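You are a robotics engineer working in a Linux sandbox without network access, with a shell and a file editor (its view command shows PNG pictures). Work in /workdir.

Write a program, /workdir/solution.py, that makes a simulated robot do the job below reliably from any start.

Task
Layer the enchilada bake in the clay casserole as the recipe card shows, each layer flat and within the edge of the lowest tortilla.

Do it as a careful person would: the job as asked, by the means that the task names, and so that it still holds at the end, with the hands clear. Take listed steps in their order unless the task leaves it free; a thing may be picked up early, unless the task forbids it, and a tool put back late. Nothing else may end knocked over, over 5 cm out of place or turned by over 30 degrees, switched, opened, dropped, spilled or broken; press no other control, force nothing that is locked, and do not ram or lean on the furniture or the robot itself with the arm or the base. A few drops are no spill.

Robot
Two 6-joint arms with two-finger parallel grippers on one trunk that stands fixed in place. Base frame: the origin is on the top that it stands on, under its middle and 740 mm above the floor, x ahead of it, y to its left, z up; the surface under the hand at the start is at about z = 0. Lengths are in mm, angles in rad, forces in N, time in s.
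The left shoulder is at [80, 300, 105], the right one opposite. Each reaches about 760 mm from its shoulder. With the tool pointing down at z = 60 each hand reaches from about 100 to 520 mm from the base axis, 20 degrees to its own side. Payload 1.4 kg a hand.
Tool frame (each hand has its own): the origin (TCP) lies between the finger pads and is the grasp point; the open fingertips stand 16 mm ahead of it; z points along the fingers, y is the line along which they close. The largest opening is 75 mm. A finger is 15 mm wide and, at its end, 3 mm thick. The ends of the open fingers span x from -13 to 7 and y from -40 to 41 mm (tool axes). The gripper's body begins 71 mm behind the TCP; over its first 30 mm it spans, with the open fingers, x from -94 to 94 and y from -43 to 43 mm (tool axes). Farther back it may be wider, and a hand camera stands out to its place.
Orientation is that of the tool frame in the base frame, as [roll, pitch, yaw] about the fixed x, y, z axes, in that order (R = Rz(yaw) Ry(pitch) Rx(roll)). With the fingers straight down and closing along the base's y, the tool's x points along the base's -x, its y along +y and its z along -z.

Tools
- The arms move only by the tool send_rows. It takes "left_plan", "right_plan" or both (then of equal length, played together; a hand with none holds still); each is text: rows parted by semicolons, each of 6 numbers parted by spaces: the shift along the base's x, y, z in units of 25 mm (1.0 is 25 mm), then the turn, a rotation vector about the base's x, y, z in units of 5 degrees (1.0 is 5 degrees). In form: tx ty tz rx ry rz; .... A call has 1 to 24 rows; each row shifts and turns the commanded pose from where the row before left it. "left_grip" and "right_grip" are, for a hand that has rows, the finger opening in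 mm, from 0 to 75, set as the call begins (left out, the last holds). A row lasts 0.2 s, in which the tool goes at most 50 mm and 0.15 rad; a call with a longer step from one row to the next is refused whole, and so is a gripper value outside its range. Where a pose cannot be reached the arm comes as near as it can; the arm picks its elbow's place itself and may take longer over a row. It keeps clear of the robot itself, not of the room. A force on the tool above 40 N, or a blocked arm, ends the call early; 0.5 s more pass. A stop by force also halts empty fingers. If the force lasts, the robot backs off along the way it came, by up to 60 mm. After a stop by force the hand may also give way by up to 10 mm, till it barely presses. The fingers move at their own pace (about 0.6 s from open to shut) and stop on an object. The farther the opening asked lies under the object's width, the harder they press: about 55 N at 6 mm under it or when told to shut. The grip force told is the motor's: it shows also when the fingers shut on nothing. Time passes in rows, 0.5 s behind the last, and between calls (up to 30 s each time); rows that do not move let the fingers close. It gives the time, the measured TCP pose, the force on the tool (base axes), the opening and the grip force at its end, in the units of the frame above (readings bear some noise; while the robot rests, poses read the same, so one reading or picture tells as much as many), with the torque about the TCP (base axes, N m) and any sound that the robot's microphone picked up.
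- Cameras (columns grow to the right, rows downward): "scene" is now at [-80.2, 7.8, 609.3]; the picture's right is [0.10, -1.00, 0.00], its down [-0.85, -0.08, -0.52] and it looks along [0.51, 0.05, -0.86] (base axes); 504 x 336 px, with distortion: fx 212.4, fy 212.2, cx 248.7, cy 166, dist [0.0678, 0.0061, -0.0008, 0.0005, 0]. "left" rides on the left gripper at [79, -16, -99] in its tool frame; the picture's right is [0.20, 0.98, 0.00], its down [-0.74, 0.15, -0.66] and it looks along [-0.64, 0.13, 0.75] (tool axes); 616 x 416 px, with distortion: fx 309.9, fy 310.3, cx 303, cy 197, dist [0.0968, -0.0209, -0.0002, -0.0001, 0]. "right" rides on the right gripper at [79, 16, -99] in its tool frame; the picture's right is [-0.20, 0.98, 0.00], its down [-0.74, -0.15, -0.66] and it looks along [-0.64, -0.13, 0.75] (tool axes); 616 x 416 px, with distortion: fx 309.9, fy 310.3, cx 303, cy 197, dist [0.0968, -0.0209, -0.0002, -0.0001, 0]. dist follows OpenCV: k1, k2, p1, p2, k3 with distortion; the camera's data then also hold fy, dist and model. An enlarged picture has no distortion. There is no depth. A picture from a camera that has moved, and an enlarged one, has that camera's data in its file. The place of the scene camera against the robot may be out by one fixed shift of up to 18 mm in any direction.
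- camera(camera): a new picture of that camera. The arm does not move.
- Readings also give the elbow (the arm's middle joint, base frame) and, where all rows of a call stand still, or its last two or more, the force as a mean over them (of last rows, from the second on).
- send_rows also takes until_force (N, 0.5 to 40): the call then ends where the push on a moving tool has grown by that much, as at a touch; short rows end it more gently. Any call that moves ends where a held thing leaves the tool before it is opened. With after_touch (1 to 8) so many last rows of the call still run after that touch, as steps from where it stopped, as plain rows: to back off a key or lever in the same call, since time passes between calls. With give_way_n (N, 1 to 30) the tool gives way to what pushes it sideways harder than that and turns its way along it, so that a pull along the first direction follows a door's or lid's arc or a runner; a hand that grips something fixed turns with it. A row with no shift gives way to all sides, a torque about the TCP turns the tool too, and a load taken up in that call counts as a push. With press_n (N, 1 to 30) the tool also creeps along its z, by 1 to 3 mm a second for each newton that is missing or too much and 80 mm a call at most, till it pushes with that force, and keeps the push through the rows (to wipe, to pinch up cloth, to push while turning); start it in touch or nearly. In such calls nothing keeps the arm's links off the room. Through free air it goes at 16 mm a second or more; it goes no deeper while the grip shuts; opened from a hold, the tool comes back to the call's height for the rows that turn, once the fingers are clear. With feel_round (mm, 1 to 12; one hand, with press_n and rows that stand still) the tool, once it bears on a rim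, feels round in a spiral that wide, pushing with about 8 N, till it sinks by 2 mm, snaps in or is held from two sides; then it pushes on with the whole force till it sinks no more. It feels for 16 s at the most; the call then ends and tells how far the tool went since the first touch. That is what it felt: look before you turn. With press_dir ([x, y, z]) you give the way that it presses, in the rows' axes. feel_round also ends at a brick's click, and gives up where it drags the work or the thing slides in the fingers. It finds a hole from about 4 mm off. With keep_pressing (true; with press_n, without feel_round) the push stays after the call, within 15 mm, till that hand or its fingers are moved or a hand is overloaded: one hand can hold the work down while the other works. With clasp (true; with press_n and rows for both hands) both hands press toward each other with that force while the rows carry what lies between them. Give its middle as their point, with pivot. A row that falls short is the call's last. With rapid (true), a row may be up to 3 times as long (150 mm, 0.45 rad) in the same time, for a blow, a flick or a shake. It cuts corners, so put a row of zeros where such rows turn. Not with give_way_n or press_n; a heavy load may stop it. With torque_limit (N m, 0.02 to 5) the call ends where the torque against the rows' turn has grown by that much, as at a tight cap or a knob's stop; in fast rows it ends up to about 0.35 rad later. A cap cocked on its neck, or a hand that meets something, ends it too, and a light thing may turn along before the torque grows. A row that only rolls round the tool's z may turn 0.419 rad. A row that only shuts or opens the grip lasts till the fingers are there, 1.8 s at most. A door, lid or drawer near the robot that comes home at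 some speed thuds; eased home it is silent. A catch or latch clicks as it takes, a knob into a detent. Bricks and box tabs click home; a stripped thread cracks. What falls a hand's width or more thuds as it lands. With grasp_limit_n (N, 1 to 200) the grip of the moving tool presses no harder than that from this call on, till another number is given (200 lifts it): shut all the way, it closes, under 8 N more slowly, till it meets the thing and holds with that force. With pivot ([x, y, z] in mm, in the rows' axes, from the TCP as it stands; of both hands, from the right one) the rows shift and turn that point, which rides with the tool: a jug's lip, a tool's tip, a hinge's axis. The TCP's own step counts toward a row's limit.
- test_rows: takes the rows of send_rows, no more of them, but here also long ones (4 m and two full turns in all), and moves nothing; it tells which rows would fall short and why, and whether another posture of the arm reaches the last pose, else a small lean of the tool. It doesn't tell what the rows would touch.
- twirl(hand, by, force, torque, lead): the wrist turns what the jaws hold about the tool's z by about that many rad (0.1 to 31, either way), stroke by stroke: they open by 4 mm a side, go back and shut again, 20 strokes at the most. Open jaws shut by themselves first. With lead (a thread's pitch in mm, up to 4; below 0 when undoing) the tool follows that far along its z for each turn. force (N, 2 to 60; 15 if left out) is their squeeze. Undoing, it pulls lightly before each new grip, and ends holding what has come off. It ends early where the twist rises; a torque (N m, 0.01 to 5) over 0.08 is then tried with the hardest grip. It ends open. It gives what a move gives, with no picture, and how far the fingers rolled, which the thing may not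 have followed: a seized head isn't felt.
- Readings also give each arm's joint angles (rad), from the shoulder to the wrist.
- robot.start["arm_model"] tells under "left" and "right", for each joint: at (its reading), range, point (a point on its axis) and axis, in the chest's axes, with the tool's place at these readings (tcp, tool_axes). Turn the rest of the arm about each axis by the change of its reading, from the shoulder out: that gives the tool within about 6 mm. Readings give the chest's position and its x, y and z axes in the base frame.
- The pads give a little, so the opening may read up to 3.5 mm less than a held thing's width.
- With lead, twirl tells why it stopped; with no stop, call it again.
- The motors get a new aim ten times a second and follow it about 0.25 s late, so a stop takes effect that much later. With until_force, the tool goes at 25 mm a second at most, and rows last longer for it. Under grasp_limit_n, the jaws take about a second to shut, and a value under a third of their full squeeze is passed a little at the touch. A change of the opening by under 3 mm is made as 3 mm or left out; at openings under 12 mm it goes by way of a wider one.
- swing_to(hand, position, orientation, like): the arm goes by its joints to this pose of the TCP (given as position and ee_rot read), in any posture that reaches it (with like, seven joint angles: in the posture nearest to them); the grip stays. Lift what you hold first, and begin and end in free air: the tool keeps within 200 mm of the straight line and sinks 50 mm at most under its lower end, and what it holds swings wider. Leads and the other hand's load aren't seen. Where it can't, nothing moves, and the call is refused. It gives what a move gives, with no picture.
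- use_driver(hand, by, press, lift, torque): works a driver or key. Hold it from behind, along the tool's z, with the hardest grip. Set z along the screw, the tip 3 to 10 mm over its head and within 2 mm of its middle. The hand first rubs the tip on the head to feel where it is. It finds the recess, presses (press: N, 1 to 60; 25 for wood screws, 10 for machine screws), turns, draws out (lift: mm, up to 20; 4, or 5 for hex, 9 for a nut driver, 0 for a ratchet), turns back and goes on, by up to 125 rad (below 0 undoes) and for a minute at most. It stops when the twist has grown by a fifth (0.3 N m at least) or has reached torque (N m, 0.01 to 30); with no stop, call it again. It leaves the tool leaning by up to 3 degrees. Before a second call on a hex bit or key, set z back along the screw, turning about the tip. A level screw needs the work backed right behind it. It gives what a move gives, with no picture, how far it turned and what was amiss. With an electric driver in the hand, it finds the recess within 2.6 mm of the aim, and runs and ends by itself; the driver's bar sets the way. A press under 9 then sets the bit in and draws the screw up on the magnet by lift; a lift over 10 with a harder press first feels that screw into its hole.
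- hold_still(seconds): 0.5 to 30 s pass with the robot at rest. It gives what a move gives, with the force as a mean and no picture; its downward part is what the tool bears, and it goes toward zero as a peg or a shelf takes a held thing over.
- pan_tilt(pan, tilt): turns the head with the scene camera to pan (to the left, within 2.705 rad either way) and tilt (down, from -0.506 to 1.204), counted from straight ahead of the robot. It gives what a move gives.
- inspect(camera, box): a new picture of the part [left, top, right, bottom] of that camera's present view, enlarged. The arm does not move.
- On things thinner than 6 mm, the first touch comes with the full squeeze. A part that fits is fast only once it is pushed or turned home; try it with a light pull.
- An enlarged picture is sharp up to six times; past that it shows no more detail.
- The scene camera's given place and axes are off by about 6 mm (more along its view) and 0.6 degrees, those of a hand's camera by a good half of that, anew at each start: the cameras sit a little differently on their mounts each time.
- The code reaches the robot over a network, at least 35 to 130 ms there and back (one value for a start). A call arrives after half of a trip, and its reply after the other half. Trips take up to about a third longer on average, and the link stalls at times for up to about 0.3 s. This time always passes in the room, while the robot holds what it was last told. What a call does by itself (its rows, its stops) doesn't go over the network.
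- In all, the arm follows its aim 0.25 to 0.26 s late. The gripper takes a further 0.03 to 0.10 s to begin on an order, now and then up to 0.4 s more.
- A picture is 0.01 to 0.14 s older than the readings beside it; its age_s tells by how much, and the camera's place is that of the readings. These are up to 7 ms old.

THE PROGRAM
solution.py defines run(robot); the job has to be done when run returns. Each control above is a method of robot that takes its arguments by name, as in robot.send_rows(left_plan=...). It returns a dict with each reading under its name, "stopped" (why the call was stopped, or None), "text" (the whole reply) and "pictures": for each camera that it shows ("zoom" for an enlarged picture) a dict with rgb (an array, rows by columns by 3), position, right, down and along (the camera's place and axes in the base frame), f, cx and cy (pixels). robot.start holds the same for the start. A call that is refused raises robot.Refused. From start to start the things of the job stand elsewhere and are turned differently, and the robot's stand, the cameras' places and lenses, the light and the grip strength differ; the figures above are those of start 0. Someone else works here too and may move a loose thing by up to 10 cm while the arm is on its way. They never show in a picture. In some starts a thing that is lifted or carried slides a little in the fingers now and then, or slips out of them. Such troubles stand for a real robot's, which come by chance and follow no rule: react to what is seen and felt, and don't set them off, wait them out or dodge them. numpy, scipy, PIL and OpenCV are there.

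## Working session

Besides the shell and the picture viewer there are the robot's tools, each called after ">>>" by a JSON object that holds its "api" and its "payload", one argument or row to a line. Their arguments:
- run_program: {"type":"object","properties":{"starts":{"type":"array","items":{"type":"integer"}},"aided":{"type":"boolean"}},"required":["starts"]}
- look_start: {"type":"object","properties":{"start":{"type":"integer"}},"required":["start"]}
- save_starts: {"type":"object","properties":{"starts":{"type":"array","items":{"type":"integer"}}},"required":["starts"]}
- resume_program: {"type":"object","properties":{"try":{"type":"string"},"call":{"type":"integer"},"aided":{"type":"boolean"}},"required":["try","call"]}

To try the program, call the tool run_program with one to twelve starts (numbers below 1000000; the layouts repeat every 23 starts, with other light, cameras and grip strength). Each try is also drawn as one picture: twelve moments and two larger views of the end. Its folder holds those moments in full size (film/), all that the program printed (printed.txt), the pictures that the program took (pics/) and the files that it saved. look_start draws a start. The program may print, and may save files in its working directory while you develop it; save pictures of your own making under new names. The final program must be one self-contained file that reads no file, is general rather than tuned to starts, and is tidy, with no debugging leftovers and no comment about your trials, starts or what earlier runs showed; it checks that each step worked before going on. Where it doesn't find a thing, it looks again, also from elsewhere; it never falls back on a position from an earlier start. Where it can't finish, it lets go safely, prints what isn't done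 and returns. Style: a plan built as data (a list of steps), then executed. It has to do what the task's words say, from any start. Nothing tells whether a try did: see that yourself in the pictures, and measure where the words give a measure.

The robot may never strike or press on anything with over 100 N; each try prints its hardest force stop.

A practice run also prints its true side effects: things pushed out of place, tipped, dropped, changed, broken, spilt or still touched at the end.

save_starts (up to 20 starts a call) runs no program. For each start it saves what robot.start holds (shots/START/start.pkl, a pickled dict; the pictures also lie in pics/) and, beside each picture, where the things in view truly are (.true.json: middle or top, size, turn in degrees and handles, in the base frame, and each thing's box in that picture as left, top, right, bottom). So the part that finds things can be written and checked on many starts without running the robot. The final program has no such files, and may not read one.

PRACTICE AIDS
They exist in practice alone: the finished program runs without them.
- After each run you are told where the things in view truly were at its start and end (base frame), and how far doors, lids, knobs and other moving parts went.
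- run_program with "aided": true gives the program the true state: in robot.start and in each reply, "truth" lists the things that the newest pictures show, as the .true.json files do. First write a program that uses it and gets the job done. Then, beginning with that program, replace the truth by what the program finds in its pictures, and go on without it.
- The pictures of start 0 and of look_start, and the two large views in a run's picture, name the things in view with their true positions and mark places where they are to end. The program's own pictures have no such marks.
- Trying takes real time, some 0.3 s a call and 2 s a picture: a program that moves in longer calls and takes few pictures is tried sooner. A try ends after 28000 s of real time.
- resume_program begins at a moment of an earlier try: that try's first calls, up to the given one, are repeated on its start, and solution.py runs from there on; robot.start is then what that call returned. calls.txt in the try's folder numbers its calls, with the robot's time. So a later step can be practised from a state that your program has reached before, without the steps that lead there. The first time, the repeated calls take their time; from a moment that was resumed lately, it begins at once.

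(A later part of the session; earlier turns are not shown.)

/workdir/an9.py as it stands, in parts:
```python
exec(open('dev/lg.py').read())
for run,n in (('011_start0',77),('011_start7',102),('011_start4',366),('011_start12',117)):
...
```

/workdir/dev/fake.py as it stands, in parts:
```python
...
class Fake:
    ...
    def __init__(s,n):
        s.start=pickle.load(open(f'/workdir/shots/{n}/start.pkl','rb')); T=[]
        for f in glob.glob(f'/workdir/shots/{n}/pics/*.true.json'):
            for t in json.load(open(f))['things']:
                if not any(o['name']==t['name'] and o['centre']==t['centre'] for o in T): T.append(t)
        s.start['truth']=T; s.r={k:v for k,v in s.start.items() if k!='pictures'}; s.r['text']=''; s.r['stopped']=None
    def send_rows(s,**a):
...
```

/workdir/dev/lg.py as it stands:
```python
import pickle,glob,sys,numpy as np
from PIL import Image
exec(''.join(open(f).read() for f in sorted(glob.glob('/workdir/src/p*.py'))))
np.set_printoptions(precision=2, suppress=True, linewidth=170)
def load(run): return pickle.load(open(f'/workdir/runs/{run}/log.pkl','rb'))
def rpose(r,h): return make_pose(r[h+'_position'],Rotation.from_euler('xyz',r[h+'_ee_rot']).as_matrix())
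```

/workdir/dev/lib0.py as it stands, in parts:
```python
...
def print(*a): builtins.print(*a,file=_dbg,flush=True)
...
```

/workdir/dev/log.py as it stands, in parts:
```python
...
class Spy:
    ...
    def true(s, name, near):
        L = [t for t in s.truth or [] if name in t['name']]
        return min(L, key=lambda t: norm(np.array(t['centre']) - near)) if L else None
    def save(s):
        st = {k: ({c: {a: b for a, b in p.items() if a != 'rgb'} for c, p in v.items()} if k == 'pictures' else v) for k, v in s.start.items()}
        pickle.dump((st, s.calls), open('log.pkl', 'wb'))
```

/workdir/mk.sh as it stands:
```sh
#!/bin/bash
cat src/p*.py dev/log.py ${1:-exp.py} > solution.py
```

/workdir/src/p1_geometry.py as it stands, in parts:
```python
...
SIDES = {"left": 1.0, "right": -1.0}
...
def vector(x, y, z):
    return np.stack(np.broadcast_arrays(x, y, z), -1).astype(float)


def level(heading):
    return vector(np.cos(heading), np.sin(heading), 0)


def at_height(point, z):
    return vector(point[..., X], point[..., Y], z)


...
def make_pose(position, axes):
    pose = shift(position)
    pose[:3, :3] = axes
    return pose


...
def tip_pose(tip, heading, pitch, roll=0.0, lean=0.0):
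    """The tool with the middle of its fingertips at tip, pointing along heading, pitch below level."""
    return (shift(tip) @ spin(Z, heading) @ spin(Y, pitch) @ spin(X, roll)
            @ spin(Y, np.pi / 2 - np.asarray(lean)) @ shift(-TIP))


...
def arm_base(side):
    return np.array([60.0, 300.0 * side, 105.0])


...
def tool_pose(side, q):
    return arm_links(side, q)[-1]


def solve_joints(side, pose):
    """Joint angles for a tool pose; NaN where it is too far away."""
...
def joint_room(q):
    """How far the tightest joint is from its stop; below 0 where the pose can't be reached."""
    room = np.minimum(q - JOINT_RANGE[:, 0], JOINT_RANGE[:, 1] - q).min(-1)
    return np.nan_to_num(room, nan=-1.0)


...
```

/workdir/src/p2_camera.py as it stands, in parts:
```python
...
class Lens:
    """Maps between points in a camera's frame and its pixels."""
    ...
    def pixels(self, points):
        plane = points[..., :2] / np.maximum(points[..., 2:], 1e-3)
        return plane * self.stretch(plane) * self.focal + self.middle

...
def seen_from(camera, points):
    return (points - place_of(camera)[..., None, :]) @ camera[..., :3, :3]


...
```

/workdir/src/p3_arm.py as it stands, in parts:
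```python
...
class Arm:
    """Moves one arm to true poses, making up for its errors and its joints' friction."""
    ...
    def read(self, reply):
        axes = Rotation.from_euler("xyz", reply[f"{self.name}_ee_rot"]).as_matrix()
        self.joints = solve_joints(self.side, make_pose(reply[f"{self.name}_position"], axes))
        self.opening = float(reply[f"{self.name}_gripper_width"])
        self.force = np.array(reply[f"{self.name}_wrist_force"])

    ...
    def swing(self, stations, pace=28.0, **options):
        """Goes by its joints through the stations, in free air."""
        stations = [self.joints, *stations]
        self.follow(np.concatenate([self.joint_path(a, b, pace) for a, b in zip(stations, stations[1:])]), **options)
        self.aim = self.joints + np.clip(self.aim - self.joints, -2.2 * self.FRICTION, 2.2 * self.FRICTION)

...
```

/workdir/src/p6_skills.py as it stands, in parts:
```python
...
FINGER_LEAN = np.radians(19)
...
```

View /workdir/runs/011_start12/film.png

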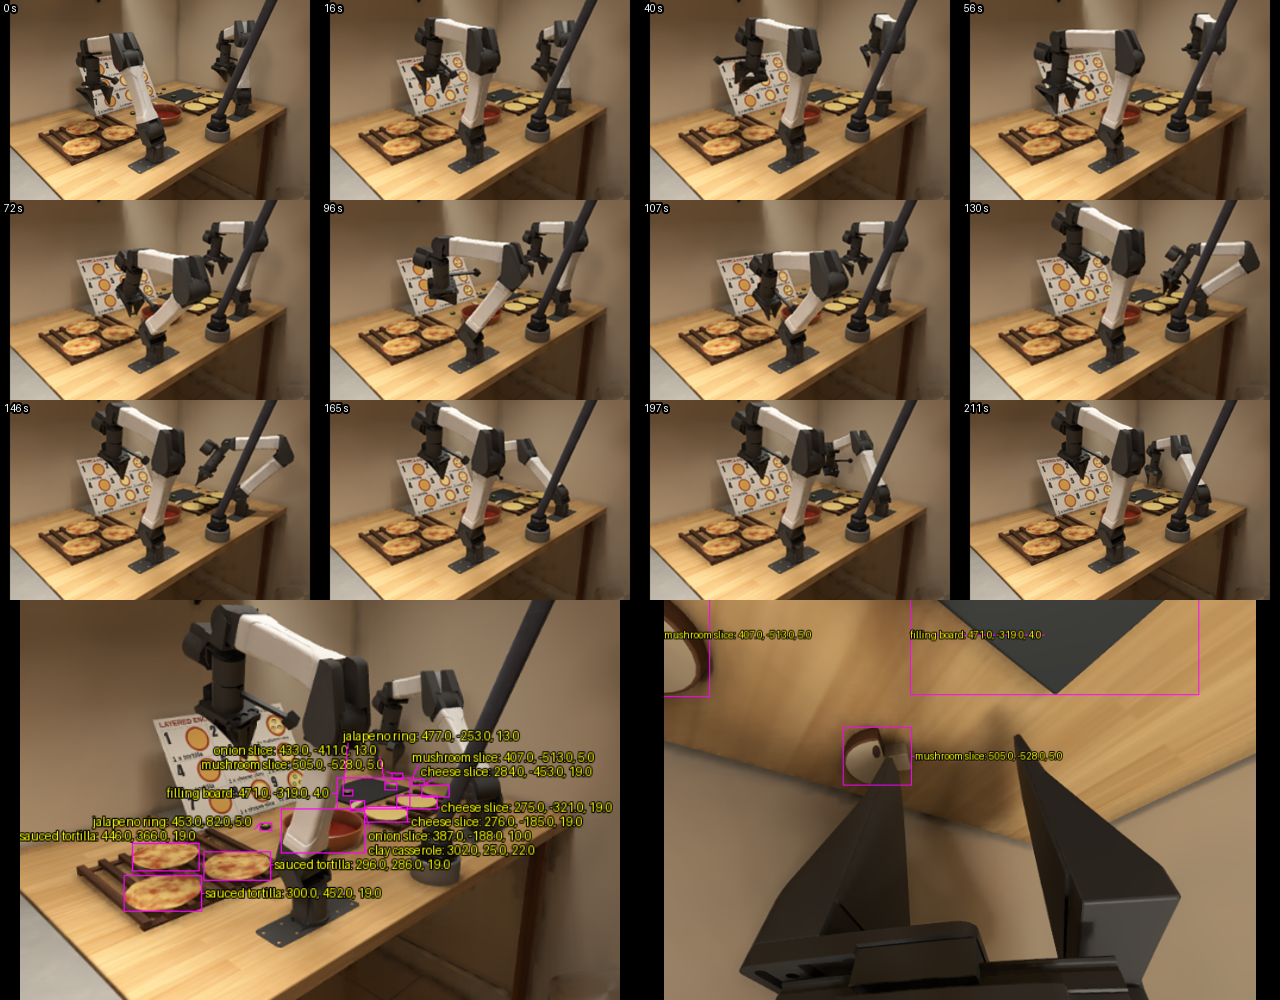

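```bash
cd /workdir; cat > an10.py <<'E'
exec(open('dev/lg.py').read())
import json
# top views from the scene camera
out=[]
for n in (0,12,3,7):
    st=pickle.load(open(f'shots/{n}/start.pkl','rb')); p=st['pictures']['scene']; L=Lens(p)
    cam=make_pose(p['position'],np.array([p['right'],p['down'],p['along']]).T)
    xs=np.arange(900,-200,-2.5); ys=np.arange(700,-900,-2.5)
    P=vector(xs[:,None],ys[None,:],0); px=L.pixels(seen_from(cam,P)).astype(np.float32)
    im=cv2.remap(p['rgb'],px,None,cv2.INTER_LINEAR)
    for y in range(-800,700,100): im[::8,int((700-y)/2.5)]=(0,0,255); cv2.putText(im,str(y),(int((700-y)/2.5),435),0,.3,(255,255,255))
    for x in range(-100,900,100): im[int((900-x)/2.5),::8]=(0,0,255); cv2.putText(im,str(x),(0,int((900-x)/2.5)),0,.3,(255,255,255))
    out.append(im)
Image.fromarray(np.vstack([np.hstack(out[:2]),np.hstack(out[2:])])).save('tmp/a.png')
for n in range(23):
    T=[]
    for m in (n,n+23):
        for f in glob.glob(f'shots/{m}/pics/*.true.json'):
            T+=json.load(open(f))['things']
    sl=[t['centre'] for t in T if 'board' in t['name']]; ca=[t['centre'] for t in T if 'cass' in t['name']]
    tp=sorted({(t['centre'][1],t['centre'][0],t['name'][:3]) for t in T if t['name'][:3] in('mus','oni','jal')})
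    ch=sorted({(t['centre'][1],t['centre'][0]) for t in T if t['name'][:3]=='che'})
    print(n,'slate',sl[:1],'dish',ca[:1],'rightmost',tp[:2],'cheese',ch[:1],len(tp), sorted({t['name'] for t in T if t['name'][:3] not in ('mus','oni','jal','che','sau','cla','fil','squ','lon')}))
E
python3 an10.py | cut -c1-230
```

```text
0 slate [[471.0, -219.0, 4.0]] dish [[352.0, 129.0, 22.0]] rightmost [(-341.0, 622.0, 'jal'), (-336.0, 544.0, 'mus')] cheese [(-377.0, 230.0)] 9 []
1 slate [] dish [[284.0, 20.0, 22.0]] rightmost [(-517.0, 527.0, 'mus'), (-478.0, 597.0, 'jal')] cheese [(-459.0, 203.0)] 9 []
2 slate [] dish [[305.0, 124.0, 22.0]] rightmost [(-427.0, 477.0, 'oni'), (-408.0, 569.0, 'oni')] cheese [(-380.0, 270.0)] 9 []
3 slate [] dish [[252.0, -216.0, 22.0]] rightmost [(-752.0, 304.0, 'oni'), (-748.0, 422.0, 'mus')] cheese [(-694.0, 99.0)] 9 []
4 slate [[471.0, -219.0, 4.0]] dish [[276.0, 140.0, 22.0]] rightmost [(-402.0, 416.0, 'jal'), (-383.0, 546.0, 'jal')] cheese [(-350.0, 226.0)] 9 []
5 slate [[471.0, -219.0, 4.0]] dish [[298.0, 135.0, 22.0]] rightmost [(-414.0, 488.0, 'oni'), (-341.0, 454.0, 'jal')] cheese [(-337.0, 260.0)] 9 []
6 slate [[472.0, -227.0, 4.0]] dish [[292.0, 139.0, 22.0]] rightmost [(-404.0, 517.0, 'mus'), (-404.0, 586.0, 'jal')] cheese [(-344.0, 265.0)] 9 []
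7 slate [] dish [[279.0, 139.0, 22.0]] rightmost [(-389.0, 477.0, 'jal'), (-328.0, 409.0, 'mus')] cheese [(-361.0, 230.0)] 9 []
8 slate [] dish [[343.0, 31.0, 22.0]] rightmost [(-500.0, 453.0, 'jal'), (-499.0, 579.0, 'mus')] cheese [(-426.0, 259.0)] 9 []
9 slate [[471.0, -219.0, 4.0]] dish [[310.0, 129.0, 22.0]] rightmost [(-425.0, 422.0, 'jal'), (-400.0, 481.0, 'oni')] cheese [(-342.0, 298.0)] 9 []
10 slate [] dish [[300.0, 29.0, 22.0]] rightmost [(-502.0, 434.0, 'jal'), (-469.0, 646.0, 'mus')] cheese [(-455.0, 199.0)] 9 []
11 slate [[471.0, -219.0, 4.0]] dish [[316.0, 133.0, 22.0]] rightmost [(-400.0, 472.0, 'oni'), (-372.0, 546.0, 'jal')] cheese [(-370.0, 265.0)] 8 []
12 slate [[471.0, -319.0, 4.0]] dish [[302.0, 25.0, 22.0]] rightmost [(-528.0, 505.0, 'mus'), (-513.0, 407.0, 'mus')] cheese [(-453.0, 284.0)] 9 ['recipe card']
13 slate [[471.0, -219.0, 4.0]] dish [[318.0, 118.0, 22.0]] rightmost [(-404.0, 448.0, 'mus'), (-398.0, 576.0, 'oni')] cheese [(-350.0, 241.0)] 9 []
14 slate [] dish [[321.0, 26.0, 22.0]] rightmost [(-499.0, 427.0, 'mus'), (-485.0, 520.0, 'oni')] cheese [(-443.0, 233.0)] 9 []
15 slate [[471.0, -247.0, 4.0]] dish [[325.0, 127.0, 22.0]] rightmost [(-384.0, 450.0, 'oni'), (-330.0, 439.0, 'oni')] cheese [(-351.0, 259.0)] 8 []
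16 slate [[471.0, -219.0, 4.0]] dish [[359.0, 134.0, 22.0]] rightmost [(-398.0, 534.0, 'mus'), (-393.0, 433.0, 'jal')] cheese [(-339.0, 276.0)] 9 []
17 slate [] dish [[261.0, 132.0, 22.0]] rightmost [(-393.0, 523.0, 'jal'), (-330.0, 678.0, 'jal')] cheese [(-374.0, 248.0)] 9 []
18 slate [] dish [[297.0, 130.0, 22.0]] rightmost [(-394.0, 557.0, 'mus'), (-334.0, 399.0, 'oni')] cheese [(-341.0, 247.0)] 9 []
19 slate [] dish [[336.0, 25.0, 22.0]] rightmost [(-496.0, 406.0, 'oni'), (-463.0, 628.0, 'jal')] cheese [(-463.0, 237.0)] 9 []
20 slate [[471.0, -219.0, 4.0]] dish [[310.0, 131.0, 22.0]] rightmost [(-413.0, 406.0, 'mus'), (-401.0, 566.0, 'jal')] cheese [(-354.0, 235.0)] 8 []
21 slate [[471.0, -219.0, 4.0]] dish [[295.0, 123.0, 22.0]] rightmost [(-347.0, 399.0, 'mus'), (-325.0, 512.0, 'mus')] cheese [(-366.0, 240.0)] 8 []
22 slate [] dish [[295.0, 127.0, 22.0]] rightmost [(-398.0, 529.0, 'mus'), (-321.0, 401.0, 'mus')] cheese [(-339.0, 213.0)] 9 []
```

View /workdir/tmp/a.png

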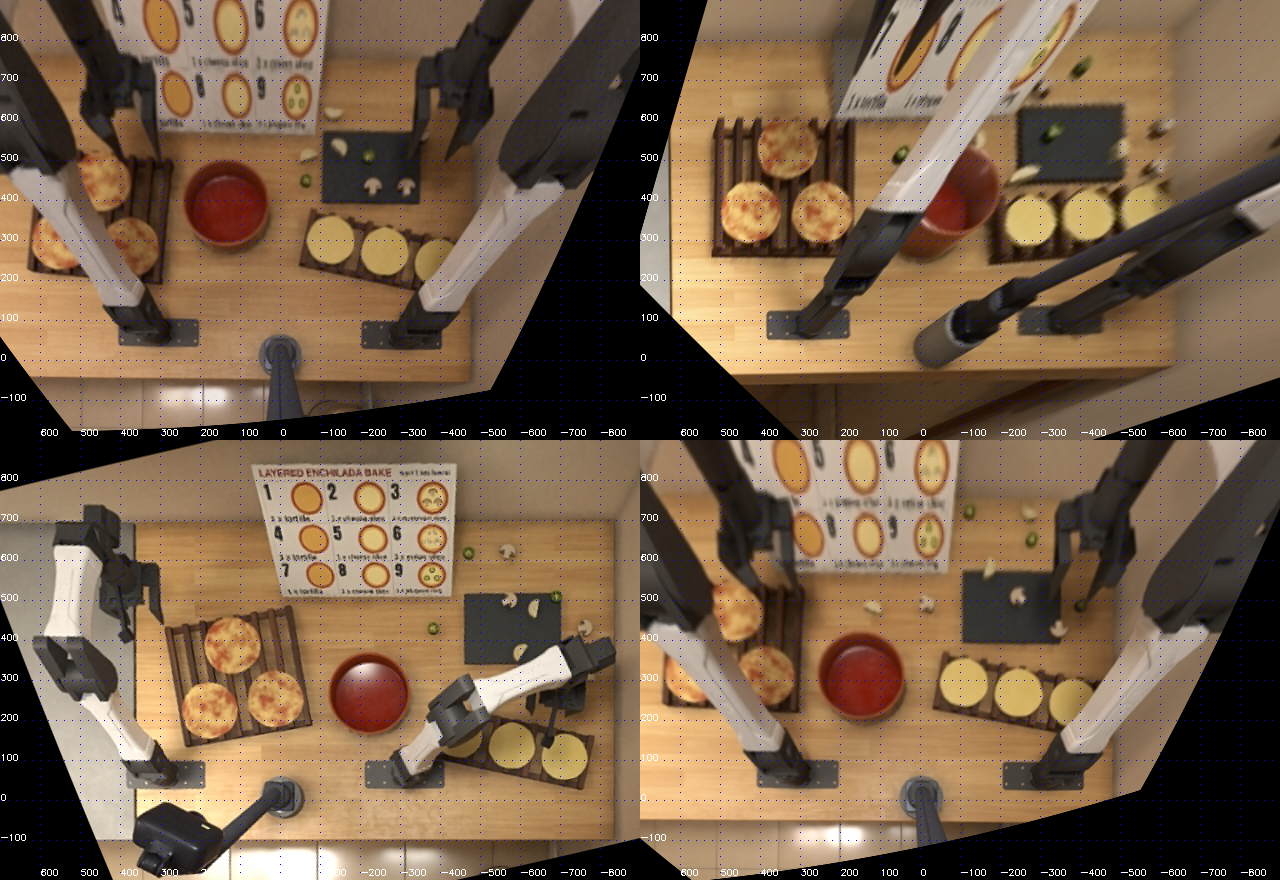

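```bash
cd /workdir; cat > exp2.py <<'E'

def run(robot):
    rng = np.random.default_rng(int(robot.start['right_position'][0] * 10)); out = []
    for h in SIDES:
        arm = Arm(robot, h)
        q0 = solve_joints(arm.side, tip_pose(at_height(arm.base + 260 * level(0), 110), 0, np.radians(85)))
        arm.swing([q0], 34)
    for k in range(420):
        h = 'right' if k % 3 else 'left'; side = SIDES[h]
        q0 = solve_joints(side, tip_pose(at_height(arm_base(side) + 260 * level(0), 110), 0, np.radians(85)))
        while True:
            az = rng.uniform(-1.3, 1.3)
            P = tip_pose(at_height(arm_base(side) + rng.uniform(90, 260) * level(az), rng.uniform(8, 60) if k % 2 else rng.uniform(8, 170)), az + rng.uniform(-1.6, 1.6), np.radians(rng.uniform(45, 85)), rng.choice([-np.pi / 2, np.pi / 2, rng.uniform(-2, 2)]), FINGER_LEAN)
            q = solve_joints(side, P)
            if joint_room(q) > .05 and abs(q[0]) < 1.9: break
        if k == 0 or True:
            cur = robot.hold_still(seconds=.5) if k < 1 else cur
        P0 = make_pose(cur[h + '_position'], Rotation.from_euler('xyz', cur[h + '_ee_rot']).as_matrix())
        Q = np.linspace(solve_joints(side, P0), q, 25); poses = tool_pose(side, Q)
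        rows = ';'.join(' '.join(f'{v:.4f}' for v in np.r_[m / 25, np.degrees(t) / 5]) for m, t in map(pose_step, poses, poses[1:]))
        try: r = robot.test_rows(**{h + '_plan': rows}); out.append((h, Q, r['text'], {a: b for a, b in r.items() if a != 'text'}))
        except robot.Refused as e: out.append((h, Q, 'REFUSED ' + str(e), {}))
    pickle.dump(out, open('tests.pkl', 'wb'))
E
./mk.sh exp2.py
```

```text
(no output)
```

>>> {"api": "run_program", "payload": {
  "starts": [12],
  "aided": true
}}

```text
start 12: the program ran to its end; ended at 42 s after 423 calls; force stops 0; side effects: none; picture: runs/012_start12/film.png
truly, at the start (base frame, mm): sauced tortilla middle [296.0, 286.0, 19.0], its own corners [[344.0, 237.0, 18.0], [346.0, 334.0, 19.0], [249.0, 337.0, 19.0], [246.0, 239.0, 19.0]], 100% lying open; sauced tortilla middle [300.0, 452.0, 19.0], its own corners [[367.0, 434.0, 19.0], [319.0, 518.0, 19.0], [234.0, 471.0, 19.0], [282.0, 385.0, 19.0]], 100% lying open; sauced tortilla middle [446.0, 366.0, 19.0], its own corners [[514.0, 384.0, 19.0], [428.0, 431.0, 19.0], [381.0, 347.0, 19.0], [465.0, 298.0, 19.0]], 100% lying open; cheese slice middle [266.0, -189.0, 19.0], its own corners [[308.0, -226.0, 19.0], [303.0, -147.0, 19.0], [224.0, -152.0, 19.0], [229.0, -232.0, 19.0]], 100% lying open; cheese slice middle [275.0, -321.0, 19.0], its own corners [[329.0, -337.0, 19.0], [292.0, -268.0, 19.0], [221.0, -305.0, 19.0], [259.0, -375.0, 19.0]], 100% lying open; cheese slice middle [284.0, -453.0, 19.0], its own corners [[341.0, -446.0, 19.0], [278.0, -398.0, 19.0], [230.0, -459.0, 19.0], [291.0, -509.0, 19.0]], 100% lying open; mushroom slice middle [602.0, -250.0, 5.0], turned -134.0 degrees; mushroom slice middle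 [505.0, -528.0, 5.0], turned 131.0 degrees; mushroom slice middle [407.0, -513.0, 5.0], turned -78.0 degrees; onion slice middle [475.0, -99.0, 5.0], turned 175.0 degrees; onion slice middle [387.0, -188.0, 10.0], turned -88.0 degrees; onion slice middle [433.0, -411.0, 13.0], turned 174.0 degrees; jalapeno ring middle [453.0, 82.0, 5.0], turned -26.0 degrees; jalapeno ring middle [477.0, -253.0, 13.0], turned -107.0 degrees; jalapeno ring middle [649.0, -344.0, 5.0], turned 61.0 degrees; clay casserole middle [302.0, 25.0, 22.0], turned -90.0 degrees
truly, at the end (base frame, mm): sauced tortilla middle [296.0, 286.0, 19.0], its own corners [[344.0, 237.0, 18.0], [346.0, 334.0, 19.0], [249.0, 337.0, 19.0], [246.0, 239.0, 19.0]], 100% lying open; sauced tortilla middle [300.0, 452.0, 19.0], its own corners [[367.0, 434.0, 19.0], [319.0, 518.0, 19.0], [234.0, 471.0, 19.0], [282.0, 385.0, 19.0]], 100% lying open; sauced tortilla middle [446.0, 366.0, 19.0], its own corners [[514.0, 384.0, 19.0], [428.0, 431.0, 19.0], [381.0, 347.0, 19.0], [465.0, 298.0, 19.0]], 100% lying open; cheese slice middle [266.0, -189.0, 19.0], its own corners [[308.0, -226.0, 19.0], [303.0, -147.0, 19.0], [224.0, -152.0, 19.0], [229.0, -232.0, 19.0]], 100% lying open; cheese slice middle [275.0, -321.0, 19.0], its own corners [[329.0, -337.0, 19.0], [292.0, -268.0, 19.0], [221.0, -305.0, 19.0], [259.0, -375.0, 19.0]], 100% lying open; cheese slice middle [284.0, -453.0, 19.0], its own corners [[341.0, -446.0, 19.0], [278.0, -398.0, 19.0], [230.0, -459.0, 19.0], [291.0, -509.0, 19.0]], 100% lying open; mushroom slice middle [602.0, -250.0, 5.0], turned -134.0 degrees; mushroom slice middle [505.0, -528.0, 5.0], turned 131.0 degrees; mushroom slice middle [407.0, -513.0, 5.0], turned -78.0 degrees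; onion slice middle [475.0, -99.0, 5.0], turned 175.0 degrees; onion slice middle [387.0, -188.0, 10.0], turned -88.0 degrees; onion slice middle [433.0, -411.0, 13.0], turned 174.0 degrees; jalapeno ring middle [453.0, 82.0, 5.0], turned -26.0 degrees; jalapeno ring middle [477.0, -253.0, 13.0], turned -107.0 degrees; jalapeno ring middle [649.0, -344.0, 5.0], turned 61.0 degrees; clay casserole middle [302.0, 25.0, 22.0], turned -90.0 degrees
```

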